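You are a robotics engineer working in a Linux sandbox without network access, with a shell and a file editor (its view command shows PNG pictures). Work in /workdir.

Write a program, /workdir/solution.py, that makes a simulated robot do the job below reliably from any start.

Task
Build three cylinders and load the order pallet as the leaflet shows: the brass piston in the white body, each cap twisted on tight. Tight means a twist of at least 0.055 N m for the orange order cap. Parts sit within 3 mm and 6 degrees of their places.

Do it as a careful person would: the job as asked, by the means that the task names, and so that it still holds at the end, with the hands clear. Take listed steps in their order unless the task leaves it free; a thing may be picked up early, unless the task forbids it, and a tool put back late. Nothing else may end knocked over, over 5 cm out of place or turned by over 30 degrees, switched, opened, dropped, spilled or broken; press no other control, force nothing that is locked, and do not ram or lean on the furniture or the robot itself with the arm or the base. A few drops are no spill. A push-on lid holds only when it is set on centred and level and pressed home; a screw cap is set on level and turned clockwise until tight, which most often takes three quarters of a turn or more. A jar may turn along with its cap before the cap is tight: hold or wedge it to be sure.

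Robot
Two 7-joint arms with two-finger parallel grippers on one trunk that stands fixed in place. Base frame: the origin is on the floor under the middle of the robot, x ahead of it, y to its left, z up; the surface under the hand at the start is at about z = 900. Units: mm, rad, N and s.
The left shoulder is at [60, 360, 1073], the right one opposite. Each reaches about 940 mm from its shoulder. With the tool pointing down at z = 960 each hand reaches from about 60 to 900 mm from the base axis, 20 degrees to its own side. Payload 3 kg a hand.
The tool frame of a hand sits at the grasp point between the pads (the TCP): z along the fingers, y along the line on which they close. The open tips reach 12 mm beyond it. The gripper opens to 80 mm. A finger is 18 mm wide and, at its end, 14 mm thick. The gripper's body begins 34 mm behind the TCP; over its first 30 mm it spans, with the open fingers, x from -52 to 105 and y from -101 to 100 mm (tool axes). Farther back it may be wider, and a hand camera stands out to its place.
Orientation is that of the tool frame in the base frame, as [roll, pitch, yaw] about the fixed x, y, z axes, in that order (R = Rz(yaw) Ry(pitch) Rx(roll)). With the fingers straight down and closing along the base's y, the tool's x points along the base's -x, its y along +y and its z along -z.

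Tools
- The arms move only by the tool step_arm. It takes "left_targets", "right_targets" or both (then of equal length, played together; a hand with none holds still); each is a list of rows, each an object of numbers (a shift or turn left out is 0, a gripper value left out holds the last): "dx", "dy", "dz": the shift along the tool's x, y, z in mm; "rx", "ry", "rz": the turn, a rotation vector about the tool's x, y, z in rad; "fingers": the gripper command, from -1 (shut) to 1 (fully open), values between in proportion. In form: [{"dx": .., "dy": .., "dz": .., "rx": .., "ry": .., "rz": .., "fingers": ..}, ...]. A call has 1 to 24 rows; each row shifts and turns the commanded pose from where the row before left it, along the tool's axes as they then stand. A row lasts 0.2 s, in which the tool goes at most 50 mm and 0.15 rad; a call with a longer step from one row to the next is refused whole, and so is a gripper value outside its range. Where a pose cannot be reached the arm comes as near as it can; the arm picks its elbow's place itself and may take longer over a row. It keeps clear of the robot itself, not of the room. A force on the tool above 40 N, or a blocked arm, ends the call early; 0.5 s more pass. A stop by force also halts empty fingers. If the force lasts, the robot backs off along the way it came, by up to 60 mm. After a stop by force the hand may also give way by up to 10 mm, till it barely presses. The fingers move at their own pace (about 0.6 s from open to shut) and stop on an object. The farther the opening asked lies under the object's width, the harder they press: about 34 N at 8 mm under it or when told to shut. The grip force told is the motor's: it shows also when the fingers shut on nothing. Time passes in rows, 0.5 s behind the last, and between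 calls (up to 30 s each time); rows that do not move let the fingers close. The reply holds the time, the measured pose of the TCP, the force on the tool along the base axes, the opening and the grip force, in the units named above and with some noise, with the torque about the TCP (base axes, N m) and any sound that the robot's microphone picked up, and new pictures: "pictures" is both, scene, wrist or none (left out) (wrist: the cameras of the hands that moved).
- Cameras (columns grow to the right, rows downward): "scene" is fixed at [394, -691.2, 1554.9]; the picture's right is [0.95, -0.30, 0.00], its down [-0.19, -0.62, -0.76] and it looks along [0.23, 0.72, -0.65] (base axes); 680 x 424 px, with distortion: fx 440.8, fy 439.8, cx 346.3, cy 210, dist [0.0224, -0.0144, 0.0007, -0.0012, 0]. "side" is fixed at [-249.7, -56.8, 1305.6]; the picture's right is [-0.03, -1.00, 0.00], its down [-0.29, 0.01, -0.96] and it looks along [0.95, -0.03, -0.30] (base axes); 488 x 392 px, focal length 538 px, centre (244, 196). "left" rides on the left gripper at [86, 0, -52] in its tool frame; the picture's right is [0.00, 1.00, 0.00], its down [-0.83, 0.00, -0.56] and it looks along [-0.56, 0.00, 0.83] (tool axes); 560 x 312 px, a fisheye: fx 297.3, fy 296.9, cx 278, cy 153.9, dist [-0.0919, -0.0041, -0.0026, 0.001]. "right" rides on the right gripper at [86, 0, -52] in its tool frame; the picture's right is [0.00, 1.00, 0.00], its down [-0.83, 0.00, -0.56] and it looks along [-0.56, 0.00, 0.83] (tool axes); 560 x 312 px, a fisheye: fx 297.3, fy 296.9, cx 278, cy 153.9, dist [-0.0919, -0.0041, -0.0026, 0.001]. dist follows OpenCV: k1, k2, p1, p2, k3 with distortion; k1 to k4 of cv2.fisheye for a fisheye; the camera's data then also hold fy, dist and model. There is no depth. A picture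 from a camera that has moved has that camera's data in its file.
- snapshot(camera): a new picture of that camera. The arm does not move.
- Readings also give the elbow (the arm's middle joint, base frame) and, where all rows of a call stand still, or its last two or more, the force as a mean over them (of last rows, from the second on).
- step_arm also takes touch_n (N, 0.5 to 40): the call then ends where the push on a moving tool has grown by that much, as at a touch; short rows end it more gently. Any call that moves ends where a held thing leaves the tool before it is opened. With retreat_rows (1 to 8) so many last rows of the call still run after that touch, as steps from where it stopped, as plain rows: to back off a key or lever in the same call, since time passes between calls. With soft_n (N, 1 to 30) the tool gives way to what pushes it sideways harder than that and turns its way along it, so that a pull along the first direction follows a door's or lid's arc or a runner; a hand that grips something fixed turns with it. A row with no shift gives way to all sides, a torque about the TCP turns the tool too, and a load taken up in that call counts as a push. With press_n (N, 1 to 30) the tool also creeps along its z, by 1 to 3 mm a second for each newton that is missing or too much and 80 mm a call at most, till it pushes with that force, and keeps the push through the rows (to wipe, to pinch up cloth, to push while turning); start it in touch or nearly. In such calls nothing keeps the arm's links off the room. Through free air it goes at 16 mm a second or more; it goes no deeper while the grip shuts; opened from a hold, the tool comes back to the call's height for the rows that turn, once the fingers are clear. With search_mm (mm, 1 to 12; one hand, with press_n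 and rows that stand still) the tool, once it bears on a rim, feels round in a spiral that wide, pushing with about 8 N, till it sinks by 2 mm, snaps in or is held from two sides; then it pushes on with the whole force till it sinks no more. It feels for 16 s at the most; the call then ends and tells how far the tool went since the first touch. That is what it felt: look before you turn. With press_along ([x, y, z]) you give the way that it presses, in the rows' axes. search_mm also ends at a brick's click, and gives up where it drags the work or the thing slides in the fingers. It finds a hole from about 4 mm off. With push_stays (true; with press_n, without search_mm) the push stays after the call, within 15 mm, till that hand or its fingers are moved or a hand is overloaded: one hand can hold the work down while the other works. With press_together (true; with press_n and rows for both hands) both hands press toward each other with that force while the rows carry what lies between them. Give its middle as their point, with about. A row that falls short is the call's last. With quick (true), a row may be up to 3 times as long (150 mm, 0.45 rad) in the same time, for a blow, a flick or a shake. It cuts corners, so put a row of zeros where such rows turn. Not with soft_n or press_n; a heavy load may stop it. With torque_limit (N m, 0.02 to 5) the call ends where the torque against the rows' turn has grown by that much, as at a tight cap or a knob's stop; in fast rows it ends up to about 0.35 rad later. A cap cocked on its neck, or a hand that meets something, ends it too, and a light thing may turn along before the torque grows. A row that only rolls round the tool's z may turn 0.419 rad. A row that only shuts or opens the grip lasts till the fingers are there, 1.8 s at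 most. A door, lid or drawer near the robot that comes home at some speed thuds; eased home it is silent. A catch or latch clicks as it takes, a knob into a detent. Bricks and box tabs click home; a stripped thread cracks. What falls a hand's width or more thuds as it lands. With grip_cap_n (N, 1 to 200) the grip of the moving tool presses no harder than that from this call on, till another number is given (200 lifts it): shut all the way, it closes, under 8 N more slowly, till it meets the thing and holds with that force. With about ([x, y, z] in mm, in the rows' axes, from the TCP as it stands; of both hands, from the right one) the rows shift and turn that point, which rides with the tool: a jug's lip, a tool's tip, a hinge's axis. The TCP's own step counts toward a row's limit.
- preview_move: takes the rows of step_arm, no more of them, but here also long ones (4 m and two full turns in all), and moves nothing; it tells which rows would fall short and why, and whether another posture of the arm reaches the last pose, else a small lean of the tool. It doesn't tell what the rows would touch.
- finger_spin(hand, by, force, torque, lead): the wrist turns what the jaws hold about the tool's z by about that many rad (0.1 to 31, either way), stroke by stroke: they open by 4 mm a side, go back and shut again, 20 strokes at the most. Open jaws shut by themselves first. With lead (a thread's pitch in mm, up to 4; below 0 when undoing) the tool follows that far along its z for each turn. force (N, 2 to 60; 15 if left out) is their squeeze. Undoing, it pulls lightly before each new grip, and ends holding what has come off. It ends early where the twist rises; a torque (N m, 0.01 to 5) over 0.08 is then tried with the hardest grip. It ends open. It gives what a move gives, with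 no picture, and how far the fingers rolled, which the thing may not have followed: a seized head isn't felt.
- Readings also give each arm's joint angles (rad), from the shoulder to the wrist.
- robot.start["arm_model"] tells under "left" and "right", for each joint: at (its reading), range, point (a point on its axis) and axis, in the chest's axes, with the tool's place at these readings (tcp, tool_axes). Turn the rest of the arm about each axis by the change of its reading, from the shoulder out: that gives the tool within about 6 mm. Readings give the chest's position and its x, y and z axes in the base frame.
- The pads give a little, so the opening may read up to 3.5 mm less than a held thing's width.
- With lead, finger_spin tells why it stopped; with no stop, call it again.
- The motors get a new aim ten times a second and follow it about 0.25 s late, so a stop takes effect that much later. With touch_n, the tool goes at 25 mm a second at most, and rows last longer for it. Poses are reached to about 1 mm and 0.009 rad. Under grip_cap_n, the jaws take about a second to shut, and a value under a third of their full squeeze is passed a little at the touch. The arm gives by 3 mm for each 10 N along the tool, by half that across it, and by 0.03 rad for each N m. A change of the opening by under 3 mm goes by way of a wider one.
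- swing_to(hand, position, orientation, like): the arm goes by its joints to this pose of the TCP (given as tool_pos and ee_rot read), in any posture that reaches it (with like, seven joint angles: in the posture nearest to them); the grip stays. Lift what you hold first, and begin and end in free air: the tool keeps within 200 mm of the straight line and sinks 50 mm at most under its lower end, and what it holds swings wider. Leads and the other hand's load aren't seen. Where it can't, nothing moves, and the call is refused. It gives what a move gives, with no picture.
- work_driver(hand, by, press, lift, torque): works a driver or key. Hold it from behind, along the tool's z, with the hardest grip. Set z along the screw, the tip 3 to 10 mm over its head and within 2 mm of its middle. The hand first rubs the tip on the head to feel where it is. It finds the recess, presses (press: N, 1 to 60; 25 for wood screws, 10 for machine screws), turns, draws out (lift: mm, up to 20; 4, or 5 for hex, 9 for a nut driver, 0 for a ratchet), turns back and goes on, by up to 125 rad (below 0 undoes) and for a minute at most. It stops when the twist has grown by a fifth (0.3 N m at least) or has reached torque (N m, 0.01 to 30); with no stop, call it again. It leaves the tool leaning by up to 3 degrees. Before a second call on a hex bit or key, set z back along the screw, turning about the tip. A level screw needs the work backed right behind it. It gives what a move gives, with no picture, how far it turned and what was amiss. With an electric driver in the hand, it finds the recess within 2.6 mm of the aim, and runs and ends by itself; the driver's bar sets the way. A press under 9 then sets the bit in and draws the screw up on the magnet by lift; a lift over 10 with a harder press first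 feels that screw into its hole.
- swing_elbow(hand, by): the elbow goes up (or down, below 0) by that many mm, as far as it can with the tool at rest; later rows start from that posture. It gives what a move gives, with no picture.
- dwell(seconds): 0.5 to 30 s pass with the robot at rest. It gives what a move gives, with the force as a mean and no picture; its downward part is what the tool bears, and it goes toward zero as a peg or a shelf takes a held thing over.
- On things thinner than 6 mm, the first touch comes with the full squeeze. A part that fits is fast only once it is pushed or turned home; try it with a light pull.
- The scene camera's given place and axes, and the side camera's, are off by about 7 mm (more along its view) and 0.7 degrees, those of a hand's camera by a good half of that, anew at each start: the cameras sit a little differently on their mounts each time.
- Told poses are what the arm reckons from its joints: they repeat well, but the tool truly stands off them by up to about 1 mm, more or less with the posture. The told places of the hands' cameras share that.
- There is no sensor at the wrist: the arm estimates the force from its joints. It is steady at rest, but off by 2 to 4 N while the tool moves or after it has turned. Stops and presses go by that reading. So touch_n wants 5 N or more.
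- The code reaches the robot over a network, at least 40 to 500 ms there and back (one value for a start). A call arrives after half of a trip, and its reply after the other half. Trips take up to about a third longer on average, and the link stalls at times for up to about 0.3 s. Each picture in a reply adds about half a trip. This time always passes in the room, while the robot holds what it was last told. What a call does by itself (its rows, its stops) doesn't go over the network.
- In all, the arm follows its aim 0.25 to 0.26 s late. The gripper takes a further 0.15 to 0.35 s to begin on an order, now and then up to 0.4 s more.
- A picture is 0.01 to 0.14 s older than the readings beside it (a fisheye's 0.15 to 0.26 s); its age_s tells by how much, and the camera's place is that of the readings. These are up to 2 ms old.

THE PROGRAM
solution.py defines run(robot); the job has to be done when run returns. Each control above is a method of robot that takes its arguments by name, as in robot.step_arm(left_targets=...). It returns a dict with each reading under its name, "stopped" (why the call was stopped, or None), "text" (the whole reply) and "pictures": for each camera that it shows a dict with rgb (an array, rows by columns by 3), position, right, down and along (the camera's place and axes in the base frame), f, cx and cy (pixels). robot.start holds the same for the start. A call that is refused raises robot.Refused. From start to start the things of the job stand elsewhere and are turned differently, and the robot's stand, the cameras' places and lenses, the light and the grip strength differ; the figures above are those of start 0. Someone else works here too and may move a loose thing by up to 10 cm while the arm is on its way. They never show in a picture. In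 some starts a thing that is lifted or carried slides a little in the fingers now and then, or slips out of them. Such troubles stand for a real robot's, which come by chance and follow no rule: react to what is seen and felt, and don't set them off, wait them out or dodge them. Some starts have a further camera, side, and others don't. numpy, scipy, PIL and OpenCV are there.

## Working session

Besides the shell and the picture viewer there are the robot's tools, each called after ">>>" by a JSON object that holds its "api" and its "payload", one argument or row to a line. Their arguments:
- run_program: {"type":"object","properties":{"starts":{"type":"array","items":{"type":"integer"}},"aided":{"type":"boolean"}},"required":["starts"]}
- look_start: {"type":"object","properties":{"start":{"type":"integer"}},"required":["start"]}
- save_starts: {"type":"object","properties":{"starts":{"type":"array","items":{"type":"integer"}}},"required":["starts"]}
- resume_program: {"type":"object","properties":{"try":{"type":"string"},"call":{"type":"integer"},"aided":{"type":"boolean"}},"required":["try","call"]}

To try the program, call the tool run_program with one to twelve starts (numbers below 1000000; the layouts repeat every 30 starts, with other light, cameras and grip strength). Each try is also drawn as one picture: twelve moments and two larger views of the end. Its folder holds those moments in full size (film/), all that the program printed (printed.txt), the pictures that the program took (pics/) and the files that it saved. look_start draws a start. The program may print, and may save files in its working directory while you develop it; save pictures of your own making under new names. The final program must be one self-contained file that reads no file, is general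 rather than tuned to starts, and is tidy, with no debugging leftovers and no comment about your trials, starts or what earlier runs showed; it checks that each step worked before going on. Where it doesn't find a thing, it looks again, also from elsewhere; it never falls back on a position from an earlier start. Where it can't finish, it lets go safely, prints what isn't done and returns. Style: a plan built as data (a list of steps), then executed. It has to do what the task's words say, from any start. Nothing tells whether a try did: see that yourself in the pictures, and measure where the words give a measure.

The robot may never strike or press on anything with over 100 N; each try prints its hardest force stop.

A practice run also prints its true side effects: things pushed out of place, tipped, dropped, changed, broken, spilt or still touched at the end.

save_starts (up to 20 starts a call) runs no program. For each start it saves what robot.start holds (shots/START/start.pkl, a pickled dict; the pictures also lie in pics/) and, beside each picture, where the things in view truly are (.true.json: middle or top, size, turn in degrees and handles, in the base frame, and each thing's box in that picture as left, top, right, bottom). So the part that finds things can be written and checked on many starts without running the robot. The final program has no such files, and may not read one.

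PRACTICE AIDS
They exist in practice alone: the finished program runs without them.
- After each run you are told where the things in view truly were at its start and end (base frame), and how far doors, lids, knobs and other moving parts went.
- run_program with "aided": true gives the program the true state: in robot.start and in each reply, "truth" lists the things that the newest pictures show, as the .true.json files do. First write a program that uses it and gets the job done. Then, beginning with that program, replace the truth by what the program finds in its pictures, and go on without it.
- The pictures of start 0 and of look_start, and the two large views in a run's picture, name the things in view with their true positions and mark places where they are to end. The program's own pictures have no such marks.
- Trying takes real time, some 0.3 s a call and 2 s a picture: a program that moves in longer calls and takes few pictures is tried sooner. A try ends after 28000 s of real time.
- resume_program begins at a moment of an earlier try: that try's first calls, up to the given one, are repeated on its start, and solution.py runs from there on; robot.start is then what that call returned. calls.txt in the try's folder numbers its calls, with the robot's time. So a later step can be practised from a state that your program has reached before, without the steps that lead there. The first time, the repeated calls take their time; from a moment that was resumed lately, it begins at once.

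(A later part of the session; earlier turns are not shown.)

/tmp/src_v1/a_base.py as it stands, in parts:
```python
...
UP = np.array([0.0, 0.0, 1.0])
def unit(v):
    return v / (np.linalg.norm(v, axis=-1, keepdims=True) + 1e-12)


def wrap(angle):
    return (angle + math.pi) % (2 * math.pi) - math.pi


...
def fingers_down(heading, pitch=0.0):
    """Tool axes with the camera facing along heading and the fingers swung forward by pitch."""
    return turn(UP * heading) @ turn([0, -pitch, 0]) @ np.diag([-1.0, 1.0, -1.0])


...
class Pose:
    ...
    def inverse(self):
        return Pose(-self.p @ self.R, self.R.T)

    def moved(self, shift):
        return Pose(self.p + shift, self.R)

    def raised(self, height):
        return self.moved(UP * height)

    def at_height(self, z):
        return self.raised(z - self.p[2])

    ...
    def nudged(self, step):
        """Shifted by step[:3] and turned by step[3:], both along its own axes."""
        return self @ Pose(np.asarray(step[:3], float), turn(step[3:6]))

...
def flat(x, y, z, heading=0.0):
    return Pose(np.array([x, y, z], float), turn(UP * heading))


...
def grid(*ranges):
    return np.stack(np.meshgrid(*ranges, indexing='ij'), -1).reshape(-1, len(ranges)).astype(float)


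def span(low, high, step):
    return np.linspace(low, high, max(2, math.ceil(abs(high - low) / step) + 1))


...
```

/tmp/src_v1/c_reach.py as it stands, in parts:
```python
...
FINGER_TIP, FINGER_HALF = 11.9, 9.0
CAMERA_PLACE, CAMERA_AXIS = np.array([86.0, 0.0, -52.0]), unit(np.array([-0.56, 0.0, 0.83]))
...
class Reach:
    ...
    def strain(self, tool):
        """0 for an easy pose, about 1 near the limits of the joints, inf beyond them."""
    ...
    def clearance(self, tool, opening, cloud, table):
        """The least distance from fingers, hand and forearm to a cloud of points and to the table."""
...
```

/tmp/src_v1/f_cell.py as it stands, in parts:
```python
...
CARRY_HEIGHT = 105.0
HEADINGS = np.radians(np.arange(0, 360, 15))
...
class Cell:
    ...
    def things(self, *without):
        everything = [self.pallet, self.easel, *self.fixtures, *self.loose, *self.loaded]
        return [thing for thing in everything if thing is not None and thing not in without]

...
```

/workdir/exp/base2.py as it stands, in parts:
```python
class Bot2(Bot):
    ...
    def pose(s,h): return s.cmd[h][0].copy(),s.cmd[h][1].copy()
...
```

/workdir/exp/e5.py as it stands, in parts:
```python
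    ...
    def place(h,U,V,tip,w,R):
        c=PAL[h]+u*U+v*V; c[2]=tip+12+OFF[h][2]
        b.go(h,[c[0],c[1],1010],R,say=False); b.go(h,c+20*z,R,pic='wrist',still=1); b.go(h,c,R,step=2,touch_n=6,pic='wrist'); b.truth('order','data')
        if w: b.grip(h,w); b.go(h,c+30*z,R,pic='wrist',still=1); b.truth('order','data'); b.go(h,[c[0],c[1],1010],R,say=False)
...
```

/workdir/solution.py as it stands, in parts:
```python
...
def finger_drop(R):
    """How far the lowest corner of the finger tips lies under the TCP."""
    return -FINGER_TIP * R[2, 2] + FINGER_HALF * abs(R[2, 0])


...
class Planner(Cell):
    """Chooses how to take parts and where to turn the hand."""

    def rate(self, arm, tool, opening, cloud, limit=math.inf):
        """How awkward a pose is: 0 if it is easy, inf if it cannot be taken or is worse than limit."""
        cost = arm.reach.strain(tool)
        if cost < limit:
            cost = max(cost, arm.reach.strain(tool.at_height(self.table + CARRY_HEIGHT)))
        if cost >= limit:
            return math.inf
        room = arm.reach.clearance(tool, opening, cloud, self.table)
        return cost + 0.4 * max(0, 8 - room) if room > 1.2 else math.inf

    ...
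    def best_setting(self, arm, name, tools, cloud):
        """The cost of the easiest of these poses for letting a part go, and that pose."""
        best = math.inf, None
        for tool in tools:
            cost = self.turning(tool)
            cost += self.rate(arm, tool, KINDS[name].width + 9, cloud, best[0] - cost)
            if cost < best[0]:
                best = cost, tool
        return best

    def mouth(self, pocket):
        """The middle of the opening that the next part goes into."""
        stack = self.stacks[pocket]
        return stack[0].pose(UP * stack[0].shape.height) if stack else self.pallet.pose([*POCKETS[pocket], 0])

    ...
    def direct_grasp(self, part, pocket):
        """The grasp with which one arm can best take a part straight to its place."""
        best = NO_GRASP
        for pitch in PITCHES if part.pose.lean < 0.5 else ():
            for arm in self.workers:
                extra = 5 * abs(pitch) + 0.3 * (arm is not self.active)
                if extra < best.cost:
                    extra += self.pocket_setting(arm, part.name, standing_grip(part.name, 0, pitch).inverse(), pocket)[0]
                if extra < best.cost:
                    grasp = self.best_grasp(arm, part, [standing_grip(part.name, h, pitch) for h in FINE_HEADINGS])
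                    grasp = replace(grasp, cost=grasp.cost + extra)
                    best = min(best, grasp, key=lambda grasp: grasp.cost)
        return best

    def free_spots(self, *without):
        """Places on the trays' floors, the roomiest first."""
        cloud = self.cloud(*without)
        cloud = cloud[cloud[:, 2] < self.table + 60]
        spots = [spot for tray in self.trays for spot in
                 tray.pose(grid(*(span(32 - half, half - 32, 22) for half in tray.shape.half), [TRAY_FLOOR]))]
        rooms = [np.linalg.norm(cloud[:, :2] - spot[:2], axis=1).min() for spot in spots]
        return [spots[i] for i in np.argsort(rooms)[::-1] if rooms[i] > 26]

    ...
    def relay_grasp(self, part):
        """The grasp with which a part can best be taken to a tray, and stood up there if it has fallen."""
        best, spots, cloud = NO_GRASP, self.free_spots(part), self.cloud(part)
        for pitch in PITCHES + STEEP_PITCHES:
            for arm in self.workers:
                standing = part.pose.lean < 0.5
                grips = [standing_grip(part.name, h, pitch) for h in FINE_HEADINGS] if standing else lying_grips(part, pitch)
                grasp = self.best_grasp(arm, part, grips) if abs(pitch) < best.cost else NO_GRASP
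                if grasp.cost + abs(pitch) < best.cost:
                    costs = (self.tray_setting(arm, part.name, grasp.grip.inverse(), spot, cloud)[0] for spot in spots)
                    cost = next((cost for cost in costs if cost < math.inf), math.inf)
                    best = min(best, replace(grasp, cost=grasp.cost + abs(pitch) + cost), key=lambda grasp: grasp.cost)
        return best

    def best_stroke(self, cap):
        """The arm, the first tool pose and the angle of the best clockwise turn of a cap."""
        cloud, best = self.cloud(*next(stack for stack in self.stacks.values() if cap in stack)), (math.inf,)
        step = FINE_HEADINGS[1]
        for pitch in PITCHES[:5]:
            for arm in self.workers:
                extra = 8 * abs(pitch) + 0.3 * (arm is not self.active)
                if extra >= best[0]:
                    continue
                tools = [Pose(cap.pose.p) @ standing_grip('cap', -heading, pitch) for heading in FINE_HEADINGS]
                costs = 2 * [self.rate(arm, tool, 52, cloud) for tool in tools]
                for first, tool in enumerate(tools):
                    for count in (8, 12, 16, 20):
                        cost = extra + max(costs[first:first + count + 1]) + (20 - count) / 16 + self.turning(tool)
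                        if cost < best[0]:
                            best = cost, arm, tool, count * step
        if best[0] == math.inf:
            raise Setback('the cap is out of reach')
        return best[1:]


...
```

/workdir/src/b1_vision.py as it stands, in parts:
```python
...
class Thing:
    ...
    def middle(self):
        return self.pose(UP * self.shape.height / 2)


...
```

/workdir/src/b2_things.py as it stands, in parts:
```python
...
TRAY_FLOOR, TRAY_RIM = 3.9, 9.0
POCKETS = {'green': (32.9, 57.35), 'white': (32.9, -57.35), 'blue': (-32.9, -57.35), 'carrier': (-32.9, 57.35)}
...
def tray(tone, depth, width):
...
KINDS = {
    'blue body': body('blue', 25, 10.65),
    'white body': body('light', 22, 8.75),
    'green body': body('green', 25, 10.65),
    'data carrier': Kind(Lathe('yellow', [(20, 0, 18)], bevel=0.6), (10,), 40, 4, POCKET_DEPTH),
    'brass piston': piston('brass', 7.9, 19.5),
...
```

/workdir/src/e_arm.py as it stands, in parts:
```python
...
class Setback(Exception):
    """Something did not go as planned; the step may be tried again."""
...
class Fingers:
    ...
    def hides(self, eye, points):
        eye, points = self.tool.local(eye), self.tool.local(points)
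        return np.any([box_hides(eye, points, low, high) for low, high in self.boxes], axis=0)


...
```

View /tmp/a.png

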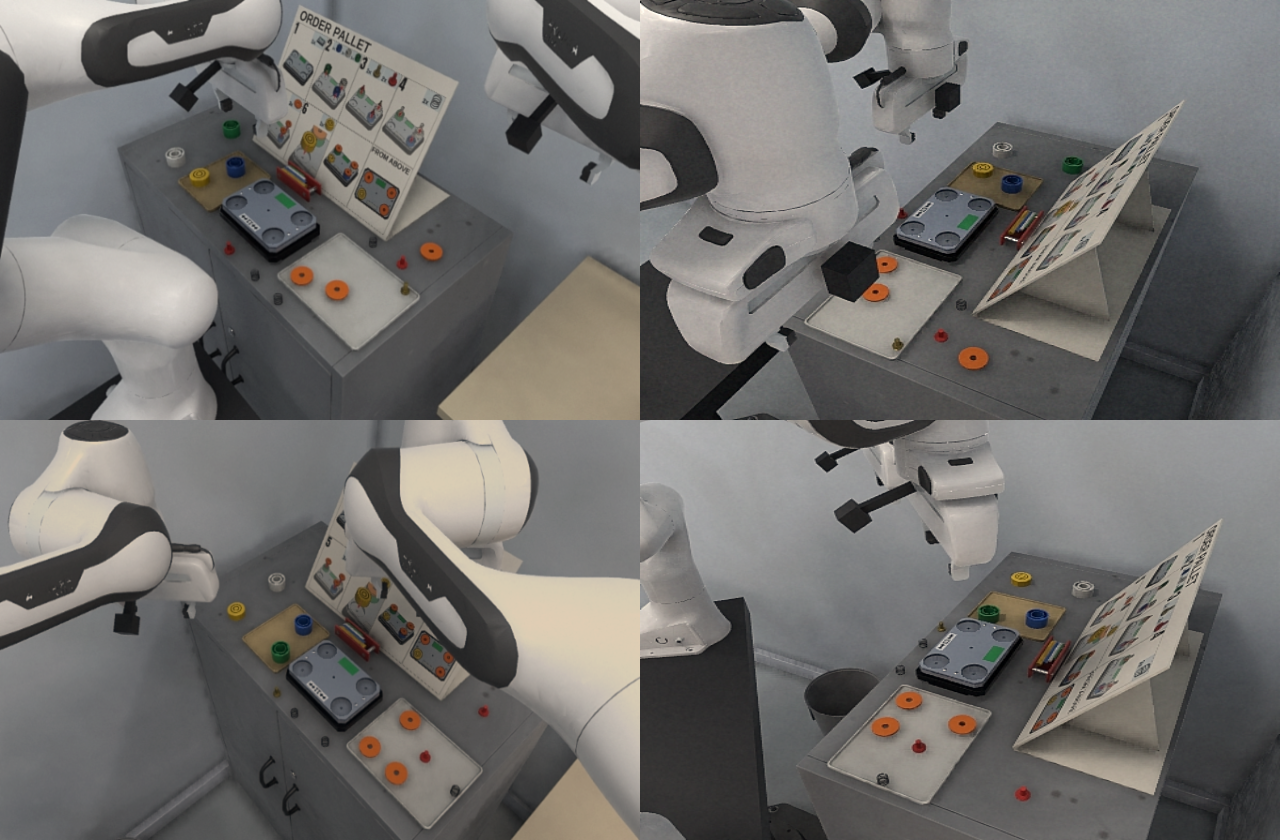

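```bash
cd /workdir; cat > src/g_hands.py <<'E'

# ---------------------------------------------------------------- choosing grasps

FINE_HEADINGS = np.radians(np.arange(0, 360, 10))
PITCHES = (0, 0.1, -0.1, 0.2, -0.2, 0.3, -0.3, 0.4, -0.4)
STEEP_PITCHES = (0.5, -0.5, -0.6, -0.7, -0.85)
RIGHTING_LEAN = 0.62
TWIST_HOLD = 5.3


@dataclass
class Grasp:
    cost: float
    arm: Arm = None
    part: Thing = None
    grip: Pose = None  # the tool in the part's frame
    opening: float = 0.0


NO_GRASP = Grasp(math.inf)


def cheapest(grasps):
    return min(grasps, key=lambda grasp: grasp.cost)


def finger_drop(R):
    """How far the lowest corner of the finger tips lies under the TCP."""
    return -FINGER_TIP * R[2, 2] + FINGER_HALF * abs(R[2, 0])


def standing_grip(hold, heading, pitch):
    R = fingers_down(heading, pitch)
    return Pose(UP * max(hold, FINGER_HALF * abs(R[2, 0]) + 1) - FINGER_TIP * R[:, 2], R)


def styles(name, pitches):
    """The ways to grip a standing part, as cost, height of the finger tips and pitch, the best first."""
    return sorted((5 * abs(pitch) + 1.2 * rank, hold, pitch)
                  for rank, hold in enumerate(KINDS[name].holds) for pitch in pitches)


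def lying_grip(part, pitch):
    """The grip across a fallen part from which the hand can swing it toward upright."""
    axis, floor = part.pose.axis, part.cloud[:, 2].min()
    R = fingers_down(math.atan2(axis[1], axis[0]) + math.pi * (pitch > 0), pitch)
    point = part.pose(UP * KINDS[part.name].lying_hold)
    beyond = np.clip((point[2] - floor - 0.8 - FINGER_HALF * abs(R[2, 0])) / -R[2, 2], 0, 5)
    return part.pose.inverse() @ Pose(point - (FINGER_TIP - beyond) * R[:, 2], R)


def either_way(part):
    """The part, and for a spring also the same part with its ends swapped."""
    swapped = part.pose.nudged([0, 0, part.shape.height, math.pi, 0, 0])
    return [part.pose, swapped] if part.name == 'spring' and part.fallen else [part.pose]


class Planner(Cell):
    """Chooses how to take parts and where to turn the hand."""

    def rate(self, arm, tool, opening, cloud, limit=math.inf):
        """How awkward a pose is: 0 if it is easy, inf if it cannot be taken or is worse than limit."""
        cost = arm.reach.strain(tool)
        if cost < limit:
            cost = max(cost, arm.reach.strain(tool.at_height(self.table + CARRY_HEIGHT)))
        if cost >= limit:
            return math.inf
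        room = arm.reach.clearance(tool, opening, cloud, self.table)
        return cost + 0.4 * max(0, 8 - room) + 6 * max(0, 1.5 - room) if room > -1 else math.inf

    def turning(self, tool):
        return 0.05 * abs(wrap(tool.heading - self.site.heading))

    def best_grasp(self, arm, part, grips):
        best, cloud, blockers, width = NO_GRASP, self.cloud(part), self.things(part), KINDS[part.name].width
        openings = ((width + 14, 0), (width + 6, 0.8)) if arm in self.workers else ((width + 20, 3),)
        for grip in grips:
            tool = part.pose @ grip
            for opening, cost in openings:
                cost += self.turning(tool)
                cost += self.rate(arm, tool, opening, cloud, best.cost - cost)
                if cost < best.cost:
                    eye = tool.raised(40)(CAMERA_PLACE)
                    cost += 1.5 * any(thing.hides(eye, part.middle[None])[0] for thing in blockers)
                if cost < best.cost:
                    best = Grasp(cost, arm, part, grip, opening)
        return best

    def best_setting(self, arm, name, tools, cloud, liking=None):
        """The cost of the easiest of these poses for letting a part go, and that pose."""
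        best = math.inf, None
        for tool in tools:
            cost = (liking or self.turning)(tool)
            cost += self.rate(arm, tool, KINDS[name].width + 9, cloud, best[0] - cost)
            if cost < best[0]:
                best = cost, tool
        return best

    def mouth(self, pocket):
        """The middle of the opening that the next part goes into."""
        stack = self.stacks[pocket]
        return stack[0].pose(UP * stack[0].shape.height) if stack else self.pallet.pose([*POCKETS[pocket], 0])

    def pocket_setting(self, arm, name, held, pocket):
        goal = self.mouth(pocket) - UP * KINDS[name].entered
        tools = [flat(*goal, heading) @ held.inverse() for heading in HEADINGS]
        return self.best_setting(arm, name, tools, self.cloud(*self.stacks[pocket]))

    def direct_grasp(self, part, pocket):
        """The grasp with which one arm can best take a part straight to its place."""
        best = NO_GRASP
        for cost, hold, pitch in () if part.fallen else styles(part.name, PITCHES):
            for arm in self.workers:
                extra = cost + 0.3 * (arm is not self.active)
                if extra < best.cost:
                    extra += self.pocket_setting(arm, part.name, standing_grip(hold, 0, pitch).inverse(), pocket)[0]
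                if extra < best.cost:
                    grasp = self.best_grasp(arm, part, [standing_grip(hold, h, pitch) for h in FINE_HEADINGS])
                    best = cheapest([best, replace(grasp, cost=grasp.cost + extra)])
        return best

    def free_spots(self, *without):
        """Places on the trays' floors, the roomiest first."""
        cloud = self.cloud(*without)
        cloud = cloud[cloud[:, 2] < self.table + 60]
        spots = [spot for tray in self.trays for spot in
                 tray.pose(grid(*(span(32 - half, half - 32, 22) for half in tray.shape.half), [TRAY_FLOOR]))]
        rooms = [np.linalg.norm(cloud[:, :2] - spot[:2], axis=1).min() for spot in spots]
        return [spots[i] for i in np.argsort(rooms)[::-1] if rooms[i] > 26]

    def resting_tools(self, held, shape, spot, pitch):
        """Tool poses of this pitch at which a held part just touches down at spot."""
        tools = []
        for heading in HEADINGS:
            tool = Pose(np.zeros(3), fingers_down(heading, pitch))
            part = Thing(shape, tool @ held)
            lift = max(-part.cloud[:, 2].min(), finger_drop(tool.R) + 0.8)
            tools.append(tool.moved(spot - part.middle * [1, 1, 0] + UP * lift))
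        return tools

    def tray_setting(self, arm, name, held, spot, cloud):
        """How best to let a held part go at spot.

        That is so nearly upright that it comes to stand; failing that, lying with its top toward the
        shoulder, from where it can be stood up.
        """
        shape, low, high = KINDS[name].shape, min(STEEP_PITCHES), max(STEEP_PITCHES)
        upright = math.atan2(-held.axis[0], -held.axis[2])
        for pitch in dict.fromkeys(float(np.clip(upright, low + k, high - k)) for k in (0, 0.1, 0.2)):
            if abs(pitch - upright) < RIGHTING_LEAN:
                cost, tool = self.best_setting(arm, name, self.resting_tools(held, shape, spot, pitch), cloud)
                if tool is not None:
                    return cost + 5 * abs(pitch - upright), tool
        if abs(upright) < 0.9:
            return math.inf, None
        pitch = np.clip(upright - math.copysign(math.pi / 2 + droop(shape), upright), low, high)
        inward = unit((arm.reach.shoulder - spot) * [1, 1, 0])
        return self.best_setting(arm, name, self.resting_tools(held, shape, spot, pitch), cloud,
                                 lambda tool: 14 - 2 * (tool @ held).axis @ inward)

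    def relay_grasp(self, part):
        """The grasp with which a part can best be taken to a tray, and stood up there if it has fallen."""
        best, spots, cloud = NO_GRASP, self.free_spots(part)[:12], self.cloud(part)
        for part.pose in either_way(part):
            for _, hold, pitch in styles(part.name, PITCHES + STEEP_PITCHES):
                for arm in self.arms if abs(pitch) < best.cost else ():
                    grips = ([lying_grip(part, pitch)] if part.fallen else
                             [standing_grip(hold, heading, pitch) for heading in FINE_HEADINGS])
                    grasp = self.best_grasp(arm, part, grips)
                    if grasp.cost + abs(pitch) < best.cost:
                        costs = [self.tray_setting(arm, part.name, grasp.grip.inverse(), spot, cloud)[0] for spot in spots]
                        best = cheapest([best, replace(grasp, cost=grasp.cost + abs(pitch) + min(costs, default=math.inf))])
        return best

    def best_stroke(self, pocket):
        """The arm, the first tool pose and the angle of the best clockwise turn of a cap."""
        cloud, seat = self.cloud(*self.stacks[pocket]), Pose(self.stacks[pocket][-1].pose.p)
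        best, step = (math.inf,), FINE_HEADINGS[1]
        for pitch in PITCHES[:5]:
            for arm in self.workers:
                extra = 8 * abs(pitch) + 0.3 * (arm is not self.active)
                if extra >= best[0]:
                    continue
                tools = [seat @ standing_grip(TWIST_HOLD, -heading, pitch) for heading in FINE_HEADINGS]
                costs = 2 * [self.rate(arm, tool, 52, cloud) for tool in tools]
                for first, tool in enumerate(tools):
                    for count in (8, 11, 14):
                        cost = extra + max(costs[first:first + count + 1]) + (14 - count) / 6 + self.turning(tool)
                        if cost < best[0]:
                            best = cost, arm, tool, count * step
        if best[0] == math.inf:
            raise Setback('the cap is out of reach')
        return best[1:]
E
git status 2>/dev/null | head -1
```

```text
(no output)
```

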